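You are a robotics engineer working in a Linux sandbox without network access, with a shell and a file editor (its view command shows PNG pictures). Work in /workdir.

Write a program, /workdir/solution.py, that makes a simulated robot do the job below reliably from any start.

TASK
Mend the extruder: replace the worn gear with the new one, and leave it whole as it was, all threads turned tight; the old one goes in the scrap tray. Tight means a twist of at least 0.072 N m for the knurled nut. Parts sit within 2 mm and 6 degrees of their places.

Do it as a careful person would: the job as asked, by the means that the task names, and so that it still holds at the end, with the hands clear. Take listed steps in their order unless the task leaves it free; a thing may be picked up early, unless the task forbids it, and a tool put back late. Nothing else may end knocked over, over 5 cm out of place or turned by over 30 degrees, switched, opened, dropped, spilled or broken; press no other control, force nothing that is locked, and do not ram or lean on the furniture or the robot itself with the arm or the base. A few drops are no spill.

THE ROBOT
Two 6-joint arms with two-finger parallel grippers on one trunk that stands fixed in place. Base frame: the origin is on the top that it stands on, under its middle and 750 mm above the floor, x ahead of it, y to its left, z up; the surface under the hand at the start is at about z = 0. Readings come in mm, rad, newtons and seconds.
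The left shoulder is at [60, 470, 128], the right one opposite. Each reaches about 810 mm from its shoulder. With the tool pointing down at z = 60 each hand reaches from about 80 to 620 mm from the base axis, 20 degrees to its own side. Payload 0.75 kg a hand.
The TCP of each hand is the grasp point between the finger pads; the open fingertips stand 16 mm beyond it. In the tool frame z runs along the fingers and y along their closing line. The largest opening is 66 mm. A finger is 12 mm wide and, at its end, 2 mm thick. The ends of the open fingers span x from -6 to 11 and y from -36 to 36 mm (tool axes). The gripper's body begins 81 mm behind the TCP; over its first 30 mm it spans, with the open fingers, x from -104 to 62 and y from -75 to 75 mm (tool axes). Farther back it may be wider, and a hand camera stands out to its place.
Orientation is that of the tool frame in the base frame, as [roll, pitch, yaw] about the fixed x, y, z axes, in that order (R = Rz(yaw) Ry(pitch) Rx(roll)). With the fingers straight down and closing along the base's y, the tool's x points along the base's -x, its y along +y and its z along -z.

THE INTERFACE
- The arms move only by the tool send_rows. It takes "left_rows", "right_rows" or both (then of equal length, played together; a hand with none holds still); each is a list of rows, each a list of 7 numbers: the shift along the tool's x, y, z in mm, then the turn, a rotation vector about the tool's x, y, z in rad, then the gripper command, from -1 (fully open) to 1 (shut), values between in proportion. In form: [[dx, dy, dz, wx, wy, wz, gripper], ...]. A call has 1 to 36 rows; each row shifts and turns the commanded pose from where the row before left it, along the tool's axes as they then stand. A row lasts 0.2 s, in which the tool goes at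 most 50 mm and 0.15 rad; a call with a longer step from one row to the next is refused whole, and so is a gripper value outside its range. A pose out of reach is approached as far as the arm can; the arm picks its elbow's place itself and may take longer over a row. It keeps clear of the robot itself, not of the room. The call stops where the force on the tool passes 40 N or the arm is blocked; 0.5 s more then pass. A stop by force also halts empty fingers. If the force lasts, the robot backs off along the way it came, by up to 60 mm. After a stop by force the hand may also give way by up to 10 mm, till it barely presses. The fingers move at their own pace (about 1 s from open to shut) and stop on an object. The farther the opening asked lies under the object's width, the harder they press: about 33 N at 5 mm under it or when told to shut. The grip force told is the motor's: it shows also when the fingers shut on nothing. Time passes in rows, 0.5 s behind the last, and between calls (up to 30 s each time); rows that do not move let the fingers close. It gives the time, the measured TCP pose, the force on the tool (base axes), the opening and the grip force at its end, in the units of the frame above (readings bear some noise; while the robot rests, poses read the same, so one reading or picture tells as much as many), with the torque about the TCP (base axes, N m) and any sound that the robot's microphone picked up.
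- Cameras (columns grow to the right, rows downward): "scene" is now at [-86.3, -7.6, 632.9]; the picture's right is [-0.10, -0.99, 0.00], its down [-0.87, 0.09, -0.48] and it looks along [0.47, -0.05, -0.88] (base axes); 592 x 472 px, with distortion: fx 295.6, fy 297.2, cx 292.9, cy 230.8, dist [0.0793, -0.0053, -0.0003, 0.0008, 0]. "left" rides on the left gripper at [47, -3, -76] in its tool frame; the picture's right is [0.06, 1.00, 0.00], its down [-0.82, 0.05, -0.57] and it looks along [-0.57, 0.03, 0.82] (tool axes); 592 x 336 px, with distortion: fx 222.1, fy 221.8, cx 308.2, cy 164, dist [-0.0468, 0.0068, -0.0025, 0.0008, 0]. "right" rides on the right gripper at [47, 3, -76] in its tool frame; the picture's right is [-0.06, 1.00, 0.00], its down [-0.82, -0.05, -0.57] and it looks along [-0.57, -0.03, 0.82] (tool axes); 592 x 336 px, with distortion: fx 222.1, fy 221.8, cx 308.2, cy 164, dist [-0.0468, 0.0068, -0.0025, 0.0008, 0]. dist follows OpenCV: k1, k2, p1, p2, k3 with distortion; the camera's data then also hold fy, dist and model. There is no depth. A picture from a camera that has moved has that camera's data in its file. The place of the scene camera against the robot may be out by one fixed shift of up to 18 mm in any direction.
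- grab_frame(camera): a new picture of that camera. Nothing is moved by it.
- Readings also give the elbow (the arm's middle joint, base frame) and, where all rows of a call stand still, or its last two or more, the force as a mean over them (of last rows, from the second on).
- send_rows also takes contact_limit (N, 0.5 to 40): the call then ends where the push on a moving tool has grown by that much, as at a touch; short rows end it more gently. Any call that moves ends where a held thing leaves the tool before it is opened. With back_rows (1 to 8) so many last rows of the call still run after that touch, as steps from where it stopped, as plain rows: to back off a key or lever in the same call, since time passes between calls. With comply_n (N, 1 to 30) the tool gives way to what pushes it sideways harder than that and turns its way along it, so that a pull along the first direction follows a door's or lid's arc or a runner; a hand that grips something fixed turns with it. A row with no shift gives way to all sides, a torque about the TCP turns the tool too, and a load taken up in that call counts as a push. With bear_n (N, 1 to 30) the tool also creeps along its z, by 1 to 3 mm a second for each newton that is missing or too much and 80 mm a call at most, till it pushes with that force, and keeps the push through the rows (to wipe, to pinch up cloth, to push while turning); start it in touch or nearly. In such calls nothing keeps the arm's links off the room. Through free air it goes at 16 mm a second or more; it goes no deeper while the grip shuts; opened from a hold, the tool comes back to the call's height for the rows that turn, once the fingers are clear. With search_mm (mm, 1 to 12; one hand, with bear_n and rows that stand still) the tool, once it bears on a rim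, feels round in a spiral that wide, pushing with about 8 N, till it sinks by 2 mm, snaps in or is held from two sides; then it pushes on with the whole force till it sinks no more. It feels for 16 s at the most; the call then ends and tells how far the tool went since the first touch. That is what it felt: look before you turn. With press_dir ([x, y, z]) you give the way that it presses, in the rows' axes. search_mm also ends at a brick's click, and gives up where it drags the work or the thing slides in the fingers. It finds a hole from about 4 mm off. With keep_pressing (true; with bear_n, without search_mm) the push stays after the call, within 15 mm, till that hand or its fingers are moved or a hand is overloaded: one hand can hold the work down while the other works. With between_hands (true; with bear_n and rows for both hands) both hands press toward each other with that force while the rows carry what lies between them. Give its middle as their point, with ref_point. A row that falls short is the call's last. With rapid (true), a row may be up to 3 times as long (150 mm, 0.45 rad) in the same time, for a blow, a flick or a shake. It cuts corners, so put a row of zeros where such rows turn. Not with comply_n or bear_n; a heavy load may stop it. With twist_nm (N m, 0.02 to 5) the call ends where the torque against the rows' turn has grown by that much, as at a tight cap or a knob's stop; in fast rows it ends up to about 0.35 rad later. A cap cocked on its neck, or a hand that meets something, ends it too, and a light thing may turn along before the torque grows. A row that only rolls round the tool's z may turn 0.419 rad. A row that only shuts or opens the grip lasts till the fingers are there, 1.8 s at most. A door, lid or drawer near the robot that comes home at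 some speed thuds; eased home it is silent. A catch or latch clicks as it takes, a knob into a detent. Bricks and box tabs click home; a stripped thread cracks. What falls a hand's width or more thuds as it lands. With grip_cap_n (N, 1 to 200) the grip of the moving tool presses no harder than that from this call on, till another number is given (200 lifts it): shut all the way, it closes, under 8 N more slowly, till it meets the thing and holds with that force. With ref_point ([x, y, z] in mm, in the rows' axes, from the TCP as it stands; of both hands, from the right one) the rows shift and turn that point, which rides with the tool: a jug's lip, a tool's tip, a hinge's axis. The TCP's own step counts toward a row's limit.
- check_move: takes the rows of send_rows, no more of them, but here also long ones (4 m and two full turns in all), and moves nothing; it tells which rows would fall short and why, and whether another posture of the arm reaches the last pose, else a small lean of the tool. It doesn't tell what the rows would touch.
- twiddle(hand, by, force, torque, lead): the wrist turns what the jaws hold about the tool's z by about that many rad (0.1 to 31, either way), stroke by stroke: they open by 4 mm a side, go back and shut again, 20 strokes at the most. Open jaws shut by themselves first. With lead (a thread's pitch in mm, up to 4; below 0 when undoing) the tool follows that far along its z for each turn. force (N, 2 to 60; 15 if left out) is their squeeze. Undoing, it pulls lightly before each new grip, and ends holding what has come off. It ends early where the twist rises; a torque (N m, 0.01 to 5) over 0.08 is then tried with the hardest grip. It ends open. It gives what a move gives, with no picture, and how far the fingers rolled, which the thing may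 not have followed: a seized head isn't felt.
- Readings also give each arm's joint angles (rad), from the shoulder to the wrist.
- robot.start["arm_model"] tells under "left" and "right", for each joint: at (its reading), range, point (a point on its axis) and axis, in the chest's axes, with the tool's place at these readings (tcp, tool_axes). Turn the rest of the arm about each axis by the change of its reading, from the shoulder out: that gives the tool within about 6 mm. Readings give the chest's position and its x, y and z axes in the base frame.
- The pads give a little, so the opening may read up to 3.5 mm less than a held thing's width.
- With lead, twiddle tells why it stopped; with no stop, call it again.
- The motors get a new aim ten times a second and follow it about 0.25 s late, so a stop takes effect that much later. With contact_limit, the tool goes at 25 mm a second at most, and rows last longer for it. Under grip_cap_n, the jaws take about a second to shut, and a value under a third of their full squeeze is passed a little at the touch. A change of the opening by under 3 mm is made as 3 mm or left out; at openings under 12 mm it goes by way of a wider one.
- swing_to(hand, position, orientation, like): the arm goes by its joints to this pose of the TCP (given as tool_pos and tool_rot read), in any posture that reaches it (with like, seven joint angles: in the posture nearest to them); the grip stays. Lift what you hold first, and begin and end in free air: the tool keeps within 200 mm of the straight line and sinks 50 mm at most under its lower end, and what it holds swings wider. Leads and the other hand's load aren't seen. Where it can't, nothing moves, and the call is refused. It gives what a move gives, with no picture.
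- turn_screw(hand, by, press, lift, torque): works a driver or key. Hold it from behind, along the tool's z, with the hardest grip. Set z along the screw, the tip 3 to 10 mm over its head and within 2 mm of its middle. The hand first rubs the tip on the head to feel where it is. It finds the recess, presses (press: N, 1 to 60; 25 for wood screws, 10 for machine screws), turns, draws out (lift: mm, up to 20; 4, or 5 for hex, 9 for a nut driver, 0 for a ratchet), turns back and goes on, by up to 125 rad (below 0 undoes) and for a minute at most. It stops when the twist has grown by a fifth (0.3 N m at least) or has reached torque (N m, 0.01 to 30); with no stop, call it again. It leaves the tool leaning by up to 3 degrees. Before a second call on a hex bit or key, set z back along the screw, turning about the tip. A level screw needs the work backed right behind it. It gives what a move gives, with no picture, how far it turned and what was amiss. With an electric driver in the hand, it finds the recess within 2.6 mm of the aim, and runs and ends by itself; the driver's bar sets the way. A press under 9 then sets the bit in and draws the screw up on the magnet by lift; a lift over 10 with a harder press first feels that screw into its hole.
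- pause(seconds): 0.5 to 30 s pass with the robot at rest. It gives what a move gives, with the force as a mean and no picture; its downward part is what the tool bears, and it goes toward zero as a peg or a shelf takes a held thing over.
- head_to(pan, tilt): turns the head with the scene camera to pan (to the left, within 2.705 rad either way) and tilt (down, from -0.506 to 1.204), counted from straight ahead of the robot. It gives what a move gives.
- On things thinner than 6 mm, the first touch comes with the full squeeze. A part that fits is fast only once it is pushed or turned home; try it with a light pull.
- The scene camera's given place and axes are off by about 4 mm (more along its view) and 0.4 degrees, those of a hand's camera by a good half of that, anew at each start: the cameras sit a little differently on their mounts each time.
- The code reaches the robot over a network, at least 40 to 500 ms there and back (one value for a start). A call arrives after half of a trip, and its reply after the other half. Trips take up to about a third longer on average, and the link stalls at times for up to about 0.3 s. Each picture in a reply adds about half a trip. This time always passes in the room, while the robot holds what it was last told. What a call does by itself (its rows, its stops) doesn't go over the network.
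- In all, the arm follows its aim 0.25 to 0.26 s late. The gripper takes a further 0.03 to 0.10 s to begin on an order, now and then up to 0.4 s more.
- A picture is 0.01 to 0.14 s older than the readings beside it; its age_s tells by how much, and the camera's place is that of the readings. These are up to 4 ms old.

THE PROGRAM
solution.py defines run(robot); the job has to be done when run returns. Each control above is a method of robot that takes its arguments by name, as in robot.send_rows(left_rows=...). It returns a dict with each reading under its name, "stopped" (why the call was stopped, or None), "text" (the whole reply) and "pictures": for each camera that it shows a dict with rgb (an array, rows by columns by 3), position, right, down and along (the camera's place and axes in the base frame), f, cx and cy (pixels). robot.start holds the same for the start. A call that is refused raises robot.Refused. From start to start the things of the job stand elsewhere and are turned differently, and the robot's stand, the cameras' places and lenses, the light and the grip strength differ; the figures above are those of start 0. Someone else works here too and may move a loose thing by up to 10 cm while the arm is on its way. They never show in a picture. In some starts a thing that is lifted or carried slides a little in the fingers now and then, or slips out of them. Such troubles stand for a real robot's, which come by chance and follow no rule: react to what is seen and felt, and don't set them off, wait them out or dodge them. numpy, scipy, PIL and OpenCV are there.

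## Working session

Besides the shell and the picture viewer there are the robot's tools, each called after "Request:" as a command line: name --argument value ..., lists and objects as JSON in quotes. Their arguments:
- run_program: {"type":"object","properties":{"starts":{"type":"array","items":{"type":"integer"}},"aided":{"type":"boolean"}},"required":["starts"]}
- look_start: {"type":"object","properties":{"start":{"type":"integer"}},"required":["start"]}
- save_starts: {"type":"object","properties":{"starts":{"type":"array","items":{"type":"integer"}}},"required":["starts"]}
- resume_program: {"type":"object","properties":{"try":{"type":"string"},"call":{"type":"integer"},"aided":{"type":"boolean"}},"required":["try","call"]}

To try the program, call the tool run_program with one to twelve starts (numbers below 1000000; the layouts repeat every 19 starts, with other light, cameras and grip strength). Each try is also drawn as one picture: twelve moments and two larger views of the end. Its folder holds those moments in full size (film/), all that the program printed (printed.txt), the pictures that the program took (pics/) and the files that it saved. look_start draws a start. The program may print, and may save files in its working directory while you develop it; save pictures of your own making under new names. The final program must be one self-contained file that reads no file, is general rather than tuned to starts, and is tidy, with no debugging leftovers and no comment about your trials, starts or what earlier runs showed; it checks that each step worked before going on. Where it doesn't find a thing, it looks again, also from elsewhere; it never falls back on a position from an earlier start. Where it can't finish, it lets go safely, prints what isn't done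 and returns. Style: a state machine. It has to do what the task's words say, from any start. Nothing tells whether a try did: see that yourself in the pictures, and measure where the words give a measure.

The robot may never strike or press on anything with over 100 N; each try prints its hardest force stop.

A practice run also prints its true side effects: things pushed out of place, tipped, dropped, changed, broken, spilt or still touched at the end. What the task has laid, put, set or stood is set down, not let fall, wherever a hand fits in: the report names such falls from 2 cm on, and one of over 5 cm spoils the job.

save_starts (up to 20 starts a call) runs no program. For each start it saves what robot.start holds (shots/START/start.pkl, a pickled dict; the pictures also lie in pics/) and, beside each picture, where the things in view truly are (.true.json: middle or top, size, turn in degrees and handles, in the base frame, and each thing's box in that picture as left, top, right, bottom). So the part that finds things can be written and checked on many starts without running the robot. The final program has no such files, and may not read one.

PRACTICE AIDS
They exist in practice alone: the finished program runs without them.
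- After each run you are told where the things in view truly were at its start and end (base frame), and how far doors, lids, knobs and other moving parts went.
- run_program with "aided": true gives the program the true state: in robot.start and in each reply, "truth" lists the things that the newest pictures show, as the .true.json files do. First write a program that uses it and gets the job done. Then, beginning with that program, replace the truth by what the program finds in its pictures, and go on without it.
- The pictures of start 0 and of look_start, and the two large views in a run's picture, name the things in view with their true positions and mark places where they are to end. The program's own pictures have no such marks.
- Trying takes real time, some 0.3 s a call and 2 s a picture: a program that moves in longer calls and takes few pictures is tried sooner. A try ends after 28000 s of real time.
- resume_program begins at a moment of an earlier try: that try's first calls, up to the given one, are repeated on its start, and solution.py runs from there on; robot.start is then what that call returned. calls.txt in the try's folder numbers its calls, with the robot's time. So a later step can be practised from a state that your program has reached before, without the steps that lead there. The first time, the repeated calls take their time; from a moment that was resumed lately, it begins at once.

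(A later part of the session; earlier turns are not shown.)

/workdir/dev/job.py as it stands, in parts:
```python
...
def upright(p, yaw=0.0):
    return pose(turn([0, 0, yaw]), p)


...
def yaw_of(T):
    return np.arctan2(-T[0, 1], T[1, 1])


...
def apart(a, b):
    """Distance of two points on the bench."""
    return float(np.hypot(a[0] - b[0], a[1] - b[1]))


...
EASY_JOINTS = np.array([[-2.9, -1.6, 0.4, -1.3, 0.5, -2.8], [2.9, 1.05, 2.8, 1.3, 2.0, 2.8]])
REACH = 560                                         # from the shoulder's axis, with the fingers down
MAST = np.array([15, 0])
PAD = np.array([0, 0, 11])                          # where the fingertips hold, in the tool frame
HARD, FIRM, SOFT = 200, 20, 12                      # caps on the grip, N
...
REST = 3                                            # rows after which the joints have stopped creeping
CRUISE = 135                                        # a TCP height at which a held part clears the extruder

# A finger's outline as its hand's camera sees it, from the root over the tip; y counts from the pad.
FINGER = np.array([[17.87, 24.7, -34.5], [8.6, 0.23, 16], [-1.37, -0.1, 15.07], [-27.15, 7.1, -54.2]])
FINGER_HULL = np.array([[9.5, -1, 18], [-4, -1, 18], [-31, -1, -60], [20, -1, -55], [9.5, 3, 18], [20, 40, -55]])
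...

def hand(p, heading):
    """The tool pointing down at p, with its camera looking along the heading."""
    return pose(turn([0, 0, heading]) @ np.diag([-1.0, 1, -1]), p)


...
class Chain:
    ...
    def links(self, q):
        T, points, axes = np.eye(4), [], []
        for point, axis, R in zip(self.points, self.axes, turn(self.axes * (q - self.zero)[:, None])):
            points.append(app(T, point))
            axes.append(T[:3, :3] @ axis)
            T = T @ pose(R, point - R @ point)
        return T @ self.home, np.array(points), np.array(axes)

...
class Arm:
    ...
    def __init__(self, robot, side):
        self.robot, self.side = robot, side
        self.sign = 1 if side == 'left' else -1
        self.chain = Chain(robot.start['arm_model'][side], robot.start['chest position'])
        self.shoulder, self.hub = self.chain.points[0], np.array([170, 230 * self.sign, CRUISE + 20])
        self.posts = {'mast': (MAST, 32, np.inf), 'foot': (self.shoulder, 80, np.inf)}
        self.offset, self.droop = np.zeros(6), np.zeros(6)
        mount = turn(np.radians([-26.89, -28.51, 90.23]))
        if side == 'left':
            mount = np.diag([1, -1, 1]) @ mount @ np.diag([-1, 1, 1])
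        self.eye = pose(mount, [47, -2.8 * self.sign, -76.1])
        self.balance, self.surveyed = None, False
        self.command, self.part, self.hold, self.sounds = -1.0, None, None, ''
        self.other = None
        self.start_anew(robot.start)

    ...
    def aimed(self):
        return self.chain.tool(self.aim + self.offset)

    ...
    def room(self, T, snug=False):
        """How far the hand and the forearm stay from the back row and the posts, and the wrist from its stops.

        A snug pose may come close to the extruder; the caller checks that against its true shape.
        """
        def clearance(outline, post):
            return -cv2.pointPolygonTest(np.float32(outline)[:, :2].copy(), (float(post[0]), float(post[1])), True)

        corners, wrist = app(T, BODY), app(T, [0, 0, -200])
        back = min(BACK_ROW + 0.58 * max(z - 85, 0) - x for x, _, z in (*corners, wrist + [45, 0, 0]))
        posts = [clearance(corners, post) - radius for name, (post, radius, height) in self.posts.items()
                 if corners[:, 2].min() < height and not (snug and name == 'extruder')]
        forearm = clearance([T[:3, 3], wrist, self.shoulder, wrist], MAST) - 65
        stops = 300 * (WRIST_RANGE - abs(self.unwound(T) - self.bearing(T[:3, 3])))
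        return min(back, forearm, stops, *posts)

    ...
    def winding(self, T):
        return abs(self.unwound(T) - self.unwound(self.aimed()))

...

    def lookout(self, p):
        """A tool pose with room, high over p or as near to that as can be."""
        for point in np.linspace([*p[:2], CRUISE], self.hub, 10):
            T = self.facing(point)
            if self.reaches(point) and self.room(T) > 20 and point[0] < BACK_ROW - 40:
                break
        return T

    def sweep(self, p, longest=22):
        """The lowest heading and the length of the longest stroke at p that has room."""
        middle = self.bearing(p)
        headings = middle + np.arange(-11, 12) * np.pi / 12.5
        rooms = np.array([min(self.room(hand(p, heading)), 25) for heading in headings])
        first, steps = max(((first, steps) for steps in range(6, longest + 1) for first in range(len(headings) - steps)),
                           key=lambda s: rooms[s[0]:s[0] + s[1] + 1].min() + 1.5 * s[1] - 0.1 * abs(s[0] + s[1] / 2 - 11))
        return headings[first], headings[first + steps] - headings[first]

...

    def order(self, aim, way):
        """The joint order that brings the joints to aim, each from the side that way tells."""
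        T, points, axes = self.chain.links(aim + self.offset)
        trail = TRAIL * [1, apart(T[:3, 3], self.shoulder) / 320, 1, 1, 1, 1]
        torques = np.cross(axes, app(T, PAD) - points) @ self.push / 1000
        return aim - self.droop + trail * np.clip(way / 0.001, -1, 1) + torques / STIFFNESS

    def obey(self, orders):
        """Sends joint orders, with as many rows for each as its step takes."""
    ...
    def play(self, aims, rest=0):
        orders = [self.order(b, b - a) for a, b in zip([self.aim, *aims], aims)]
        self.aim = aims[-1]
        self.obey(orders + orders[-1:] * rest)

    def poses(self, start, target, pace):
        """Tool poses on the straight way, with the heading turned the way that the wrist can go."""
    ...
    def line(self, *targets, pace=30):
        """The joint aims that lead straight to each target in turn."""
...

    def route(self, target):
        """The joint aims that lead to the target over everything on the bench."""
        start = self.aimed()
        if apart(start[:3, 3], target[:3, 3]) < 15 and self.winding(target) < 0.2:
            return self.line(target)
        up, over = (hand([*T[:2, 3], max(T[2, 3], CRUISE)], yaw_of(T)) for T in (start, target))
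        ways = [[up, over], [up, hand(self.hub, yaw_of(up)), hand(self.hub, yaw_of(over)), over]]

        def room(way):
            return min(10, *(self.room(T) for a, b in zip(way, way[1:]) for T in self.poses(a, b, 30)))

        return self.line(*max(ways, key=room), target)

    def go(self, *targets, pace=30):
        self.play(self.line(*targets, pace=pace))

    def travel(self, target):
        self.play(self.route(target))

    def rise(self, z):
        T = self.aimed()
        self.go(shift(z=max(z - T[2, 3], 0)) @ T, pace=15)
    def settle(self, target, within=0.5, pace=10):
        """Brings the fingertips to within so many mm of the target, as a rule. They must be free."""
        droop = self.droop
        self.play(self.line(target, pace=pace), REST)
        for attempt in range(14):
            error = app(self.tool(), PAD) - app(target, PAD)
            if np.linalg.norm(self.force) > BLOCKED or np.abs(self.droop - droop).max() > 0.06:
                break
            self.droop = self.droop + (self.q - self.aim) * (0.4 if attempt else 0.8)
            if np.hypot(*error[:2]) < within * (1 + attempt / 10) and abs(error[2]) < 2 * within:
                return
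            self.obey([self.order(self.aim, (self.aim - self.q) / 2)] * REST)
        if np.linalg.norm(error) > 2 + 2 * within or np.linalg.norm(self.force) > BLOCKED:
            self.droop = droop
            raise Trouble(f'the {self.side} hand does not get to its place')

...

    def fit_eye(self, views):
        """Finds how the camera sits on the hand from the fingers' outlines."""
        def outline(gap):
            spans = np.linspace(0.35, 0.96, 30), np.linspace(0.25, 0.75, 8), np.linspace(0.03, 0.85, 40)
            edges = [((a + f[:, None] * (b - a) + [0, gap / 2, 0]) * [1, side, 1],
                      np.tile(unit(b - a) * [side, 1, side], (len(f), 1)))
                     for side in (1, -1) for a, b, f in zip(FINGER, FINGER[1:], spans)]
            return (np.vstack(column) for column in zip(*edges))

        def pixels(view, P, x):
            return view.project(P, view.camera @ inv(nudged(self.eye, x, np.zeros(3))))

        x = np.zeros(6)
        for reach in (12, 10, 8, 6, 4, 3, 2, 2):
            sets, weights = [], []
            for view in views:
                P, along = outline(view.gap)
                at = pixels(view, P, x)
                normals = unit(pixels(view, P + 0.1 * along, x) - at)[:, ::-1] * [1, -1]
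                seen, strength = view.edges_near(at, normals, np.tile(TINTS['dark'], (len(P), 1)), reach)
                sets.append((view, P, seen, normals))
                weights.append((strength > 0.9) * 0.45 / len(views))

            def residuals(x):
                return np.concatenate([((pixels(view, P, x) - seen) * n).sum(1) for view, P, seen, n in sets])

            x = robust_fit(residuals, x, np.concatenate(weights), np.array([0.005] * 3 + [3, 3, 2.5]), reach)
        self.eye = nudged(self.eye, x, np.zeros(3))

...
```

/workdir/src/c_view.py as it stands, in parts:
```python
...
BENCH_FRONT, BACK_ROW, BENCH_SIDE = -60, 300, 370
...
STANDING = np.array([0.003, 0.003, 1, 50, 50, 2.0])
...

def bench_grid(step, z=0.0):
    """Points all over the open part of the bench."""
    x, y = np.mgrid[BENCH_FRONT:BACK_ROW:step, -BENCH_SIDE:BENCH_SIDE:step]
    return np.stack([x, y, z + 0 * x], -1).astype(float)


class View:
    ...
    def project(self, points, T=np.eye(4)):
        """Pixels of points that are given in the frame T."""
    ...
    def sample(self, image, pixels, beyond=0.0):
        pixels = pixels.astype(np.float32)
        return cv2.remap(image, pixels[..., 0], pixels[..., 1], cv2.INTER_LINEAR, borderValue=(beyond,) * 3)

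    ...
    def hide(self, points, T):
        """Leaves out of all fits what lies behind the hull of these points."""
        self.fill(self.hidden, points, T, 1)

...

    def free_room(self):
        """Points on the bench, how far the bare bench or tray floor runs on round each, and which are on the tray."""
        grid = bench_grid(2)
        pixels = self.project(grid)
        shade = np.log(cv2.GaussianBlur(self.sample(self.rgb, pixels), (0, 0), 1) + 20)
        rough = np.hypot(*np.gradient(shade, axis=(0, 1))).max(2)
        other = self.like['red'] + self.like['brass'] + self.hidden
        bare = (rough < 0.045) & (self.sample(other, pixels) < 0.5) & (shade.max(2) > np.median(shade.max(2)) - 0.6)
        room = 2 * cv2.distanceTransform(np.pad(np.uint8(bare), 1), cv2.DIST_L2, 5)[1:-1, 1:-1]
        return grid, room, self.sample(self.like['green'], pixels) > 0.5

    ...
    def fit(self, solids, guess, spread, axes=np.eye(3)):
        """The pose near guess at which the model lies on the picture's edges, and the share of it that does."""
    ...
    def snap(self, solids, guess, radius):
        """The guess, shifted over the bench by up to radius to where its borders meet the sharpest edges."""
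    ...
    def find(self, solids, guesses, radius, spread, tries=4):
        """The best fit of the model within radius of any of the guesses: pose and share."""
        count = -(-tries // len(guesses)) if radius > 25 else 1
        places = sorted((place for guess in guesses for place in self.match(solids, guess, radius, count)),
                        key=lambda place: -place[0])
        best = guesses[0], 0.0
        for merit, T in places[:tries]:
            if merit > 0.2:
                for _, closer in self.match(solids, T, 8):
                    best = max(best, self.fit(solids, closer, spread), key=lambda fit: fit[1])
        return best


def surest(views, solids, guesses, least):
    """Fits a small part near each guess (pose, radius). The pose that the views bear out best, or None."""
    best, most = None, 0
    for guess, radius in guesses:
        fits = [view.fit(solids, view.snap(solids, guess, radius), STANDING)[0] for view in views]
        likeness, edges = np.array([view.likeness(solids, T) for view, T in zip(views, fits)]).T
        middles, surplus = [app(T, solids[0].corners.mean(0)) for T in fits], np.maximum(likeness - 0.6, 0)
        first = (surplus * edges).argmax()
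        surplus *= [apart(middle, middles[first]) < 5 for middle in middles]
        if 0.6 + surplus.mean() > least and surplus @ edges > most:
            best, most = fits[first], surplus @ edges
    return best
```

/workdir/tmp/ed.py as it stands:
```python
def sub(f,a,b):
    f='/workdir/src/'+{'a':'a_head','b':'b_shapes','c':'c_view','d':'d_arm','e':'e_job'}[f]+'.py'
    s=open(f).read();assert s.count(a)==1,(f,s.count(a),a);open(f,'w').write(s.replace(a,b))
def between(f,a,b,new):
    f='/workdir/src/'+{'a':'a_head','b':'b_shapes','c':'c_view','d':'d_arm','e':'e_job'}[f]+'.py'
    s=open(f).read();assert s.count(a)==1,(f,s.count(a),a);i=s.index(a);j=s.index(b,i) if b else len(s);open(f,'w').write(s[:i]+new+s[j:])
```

View /workdir/tmp/a.png

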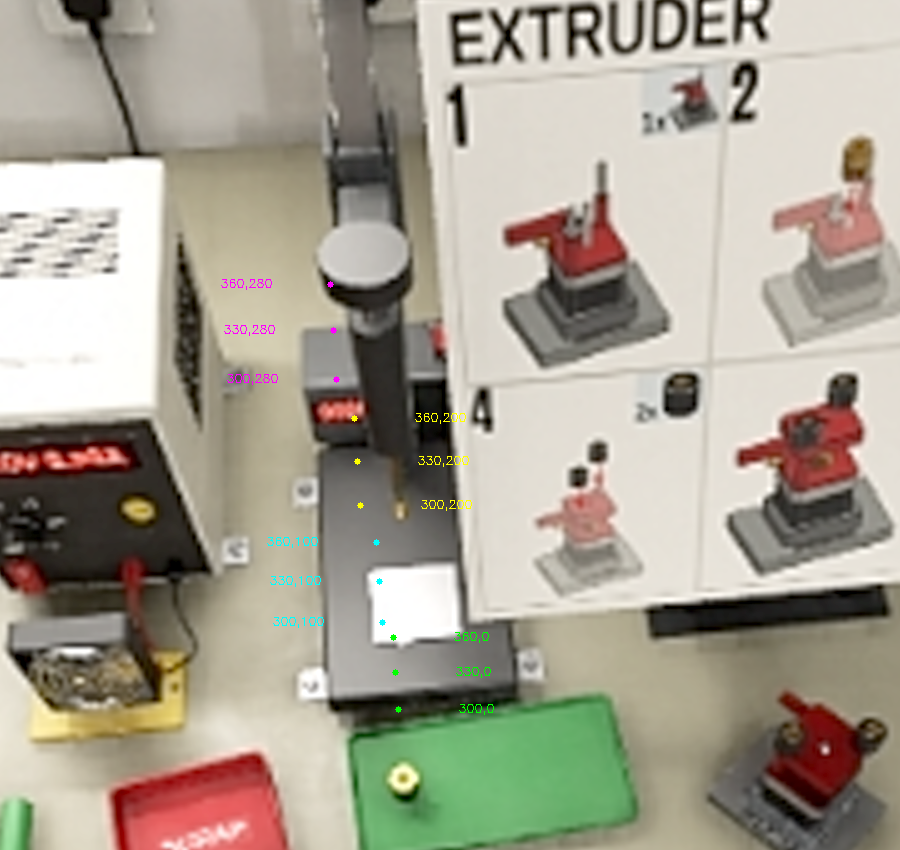

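```bash
cd /workdir && cp -r src tmp/src_v5 && cd tmp && cat > e1.py <<'E'
from ed import *
# ---- view
sub('c','''def bench_grid(step, z=0.0):
    """Points all over the open part of the bench."""
    x, y = np.mgrid[BENCH_FRONT:BACK_ROW:step, -BENCH_SIDE:BENCH_SIDE:step]
''','''def bench_grid(step, z=0.0, beyond=0):
    """Points all over the open part of the bench, and so far beyond it at the back and twice that at the sides."""
    side = BENCH_SIDE + 2 * beyond
    x, y = np.mgrid[BENCH_FRONT:BACK_ROW + beyond:step, -side:side:step]
''')
sub('c','''    def free_room(self):''','''    def changes(self, earlier):
        """The points on the bench where a small thing has come since an earlier view from the same place."""
        now, then = (np.log(cv2.GaussianBlur(np.float32(view.picture['rgb']), (0, 0), 1) + 25)
                     for view in (self, earlier))
        gain = now - then - np.median(now - then, (0, 1))
        darker_or_tinted = np.maximum(gain.max(2) - 2 * gain.min(2), 0) * (gain.min(2) < 0.1)
        grid = bench_grid(3, 8, 40)
        seen = self.sample(darker_or_tinted * (1 - (self.hidden | earlier.hidden)), self.project(grid))
        seen = cv2.GaussianBlur(seen, (0, 0), 1.5) - cv2.GaussianBlur(seen, (0, 0), 8)
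        return list(grid[(seen > 0.12) & (seen == cv2.dilate(seen, np.ones((11, 11), np.uint8)))])

    def free_room(self):''')
between('c','def surest(','    return best\n\n','''def surest(views, solids, guesses):
    """Fits a small part near each guess (pose, radius, least likeness). The pose that is borne out best, or None."""
    best, most = None, 0
    for guess, radius, least in guesses:
        fits = [view.fit(solids, view.snap(solids, guess, radius), STANDING)[0] for view in views]
        likeness, edges = np.array([view.likeness(solids, T) for view, T in zip(views, fits)]).T
        middles, surplus = [app(T, solids[0].corners.mean(0)) for T in fits], np.maximum(likeness - least + 0.2, 0)
        first = (surplus * edges).argmax()
        surplus *= [apart(middle, middles[first]) < 5 for middle in middles]
        if surplus.mean() > 0.2 and surplus @ edges > most:
            best, most = fits[first], surplus @ edges
''')
# ---- arm
sub('d','''CRUISE = 135                                        # a TCP height at which a held part clears the extruder
''','''CRUISE = 135                                        # a TCP height at which a held part clears the extruder
CARRY = 62                                          # and one at which it clears the trays and the loose parts
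LANE = 170                                          # how far ahead a hand can turn between the mast and the back row
''')
sub('d','''REACH = 560                                         # from the shoulder's axis, with the fingers down
''','''REACH = 560                                         # from the shoulder's axis, with the fingers down
STRETCH = 595                                       # from the shoulder to the wrist
''')
sub('d','''        self.shoulder, self.hub = self.chain.points[0], np.array([170, 230 * self.sign, CRUISE + 20])
''','''        self.shoulder = self.chain.points[1]
''')
sub('d','''        back = min(BACK_ROW + 0.58 * max(z - 85, 0) - x for x, _, z in (*corners, wrist + [45, 0, 0]))
''','''        if np.linalg.norm(wrist - self.shoulder) > STRETCH:
            return -100
        back = min(back_limit(y, z) - x for x, y, z in (*corners, wrist + [45, 0, 0]))
''')
sub('d','''def hand(p, heading):''','''def back_limit(y, z):
    """How far ahead the air is free: the leaflet on the right leans away, the equipment beside it stands upright."""
    return BACK_ROW + np.clip(0.58 * (z - 85), 0, 30 + 3 * max(-50 - y, 0))


def hand(p, heading):''')
between('d','    def lookout(self, p):','    def sweep(','')
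sub('d','''trail = TRAIL * [1, apart(T[:3, 3], self.shoulder) / 320, 1, 1, 1, 1]''','''trail = TRAIL * [1, apart(points[4], self.shoulder) / 320, 1, 1, 1, 1]''')
sub('d','''        return aim - self.droop + trail * np.clip(way / 0.001, -1, 1) + torques / STIFFNESS''','''        return aim - self.droop + lead * trail * np.clip(way / 0.001, -1, 1) + torques / STIFFNESS''')
sub('d','def order(self, aim, way):','def order(self, aim, way, lead=1):')
between('d','    def route(self, target):','    def go(self','''    def route(self, target):
        """The joint aims that lead to the target over everything on the bench. A part is carried gently and low."""
        start, pace = self.aimed(), 15 if self.part else 30
        if apart(start[:3, 3], target[:3, 3]) < 15 and self.winding(target) < 0.2:
            return self.line(target, pace=pace)
        is_low = self.part is not None and max(start[2, 2], target[2, 2]) < -0.98

        def aloft(T):
            p, along = T[:3, 3], T[:3, 2]
            if is_low:
                z = np.clip(CRUISE - 3 * (apart(p, self.posts['extruder'][0]) - 85), CARRY, CRUISE)
                return hand([*p[:2], z], yaw_of(T))
            return hand(p + along * max(CRUISE - p[2], 0) / min(along[2], -0.7), yaw_of(T))

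        up, over = aloft(start), aloft(target)
        lane = [hand([LANE, np.clip(T[1, 3], -250, 250), T[2, 3]], yaw_of(T)) for T in (up, over)]
        ways = [[aloft(T) for a, b in zip(way, way[1:]) for T in self.poses(a, b, 0.99 * pace)]
                for way in ([up, over], [up, *lane, over])]
        return self.line(up, *max(ways, key=lambda way: min(10, *map(self.room, way))), target, pace=pace)

''')
sub('d','''        droop = self.droop
        self.play(self.line(target, pace=pace), REST)''','''        droop, lead, miss = self.droop, np.ones(6), np.zeros(6)
        self.play(self.line(target, pace=pace), REST)''')
sub('d','''            self.obey([self.order(self.aim, (self.aim - self.q) / 2)] * REST)
''','''            has_overshot = np.sign(miss) * (self.aim - self.q) < -0.003
            miss, lead = self.aim - self.q, lead * (1 - 0.3 * has_overshot)
            self.obey([self.order(self.aim, miss / 2, lead)] * REST)
''')
sub('d','''    def fit_eye(self, views):''','''    def hide_in(self, view):
        """Leaves the arm out of another camera's view."""
        T, points, _ = self.chain.links(self.q + self.offset)
        cube = 45 * (2 * np.array(list(np.ndindex(2, 2, 2))) - 1)
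        view.hide(np.vstack([BODY * [1.3, 1.3, 1], BODY * [1.3, 1.3, 2], cube * [0.5, 1.1, 0.6]]), T)
        for a, b in zip(points[1:], points[2:]):
            view.hide(np.vstack([a + cube, b + cube]), np.eye(4))

    def fit_eye(self, views):''')
E
cat ed.py; python3 e1.py; tail -18 ../src/c_view.py; grep -n "hub\|lookout\|shoulder" ../src/*.py
```

```text
def sub(f,a,b):
    f='/workdir/src/'+{'a':'a_head','b':'b_shapes','c':'c_view','d':'d_arm','e':'e_job'}[f]+'.py'
    s=open(f).read();assert s.count(a)==1,(f,s.count(a),a);open(f,'w').write(s.replace(a,b))
def between(f,a,b,new):
    f='/workdir/src/'+{'a':'a_head','b':'b_shapes','c':'c_view','d':'d_arm','e':'e_job'}[f]+'.py'
    s=open(f).read();assert s.count(a)==1,(f,s.count(a),a);i=s.index(a);j=s.index(b,i) if b else len(s);open(f,'w').write(s[:i]+new+s[j:])
                for _, closer in self.match(solids, T, 8):
                    best = max(best, self.fit(solids, closer, spread), key=lambda fit: fit[1])
        return best


def surest(views, solids, guesses):
    """Fits a small part near each guess (pose, radius, least likeness). The pose that is borne out best, or None."""
    best, most = None, 0
    for guess, radius, least in guesses:
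        fits = [view.fit(solids, view.snap(solids, guess, radius), STANDING)[0] for view in views]
        likeness, edges = np.array([view.likeness(solids, T) for view, T in zip(views, fits)]).T
        middles, surplus = [app(T, solids[0].corners.mean(0)) for T in fits], np.maximum(likeness - least + 0.2, 0)
        first = (surplus * edges).argmax()
        surplus *= [apart(middle, middles[first]) < 5 for middle in middles]
        if surplus.mean() > 0.2 and surplus @ edges > most:
            best, most = fits[first], surplus @ edges
    return best

../src/d_arm.py:8:REACH = 560                                         # from the shoulder's axis, with the fingers down
../src/d_arm.py:9:STRETCH = 595                                       # from the shoulder to the wrist
../src/d_arm.py:99:        self.shoulder = self.chain.points[1]
../src/d_arm.py:100:        self.posts = {'mast': (MAST, 32, np.inf), 'foot': (self.shoulder, 80, np.inf)}
../src/d_arm.py:134:        return np.arctan2(p[1] - self.shoulder[1], p[0] - self.shoulder[0])
../src/d_arm.py:142:        return 170 < apart(p, self.shoulder) < REACH
../src/d_arm.py:153:        if np.linalg.norm(wrist - self.shoulder) > STRETCH:
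../src/d_arm.py:158:        forearm = clearance([T[:3, 3], wrist, self.shoulder, wrist], MAST) - 65
../src/d_arm.py:227:        trail = TRAIL * [1, apart(points[4], self.shoulder) / 320, 1, 1, 1, 1]
../src/e_job.py:148:            p = arm.hub + [0, 0, 75]
../src/e_job.py:266:        poses = next(filter(None, ([T for T in ring if arm.room(T) > 5] for ring in rings)), [arm.lookout(p)])
../src/e_job.py:348:            teeth, hub = (np.prod([view.roughness(T, 8.8, np.arange(4) + z) for view, T in zip(views, fits)])
../src/e_job.py:350:            if hub > teeth:
../src/e_job.py:489:        return min(self.arms, key=lambda arm: apart(p, arm.shoulder) - 50 * (arm is self.right))
../src/e_job.py:613:        entry, lookout, _, _ = self.way_to_post(self.frame, stud, heading)
../src/e_job.py:616:        arm.go(lookout)
../src/e_job.py:739:            arm.travel(arm.lookout(p))
```

```bash
cd /workdir; wc -l src/*.py
```

```text
   88 src/a_head.py
  130 src/b_shapes.py
  294 src/c_view.py
  450 src/d_arm.py
  972 src/e_job.py
 1934 total
```

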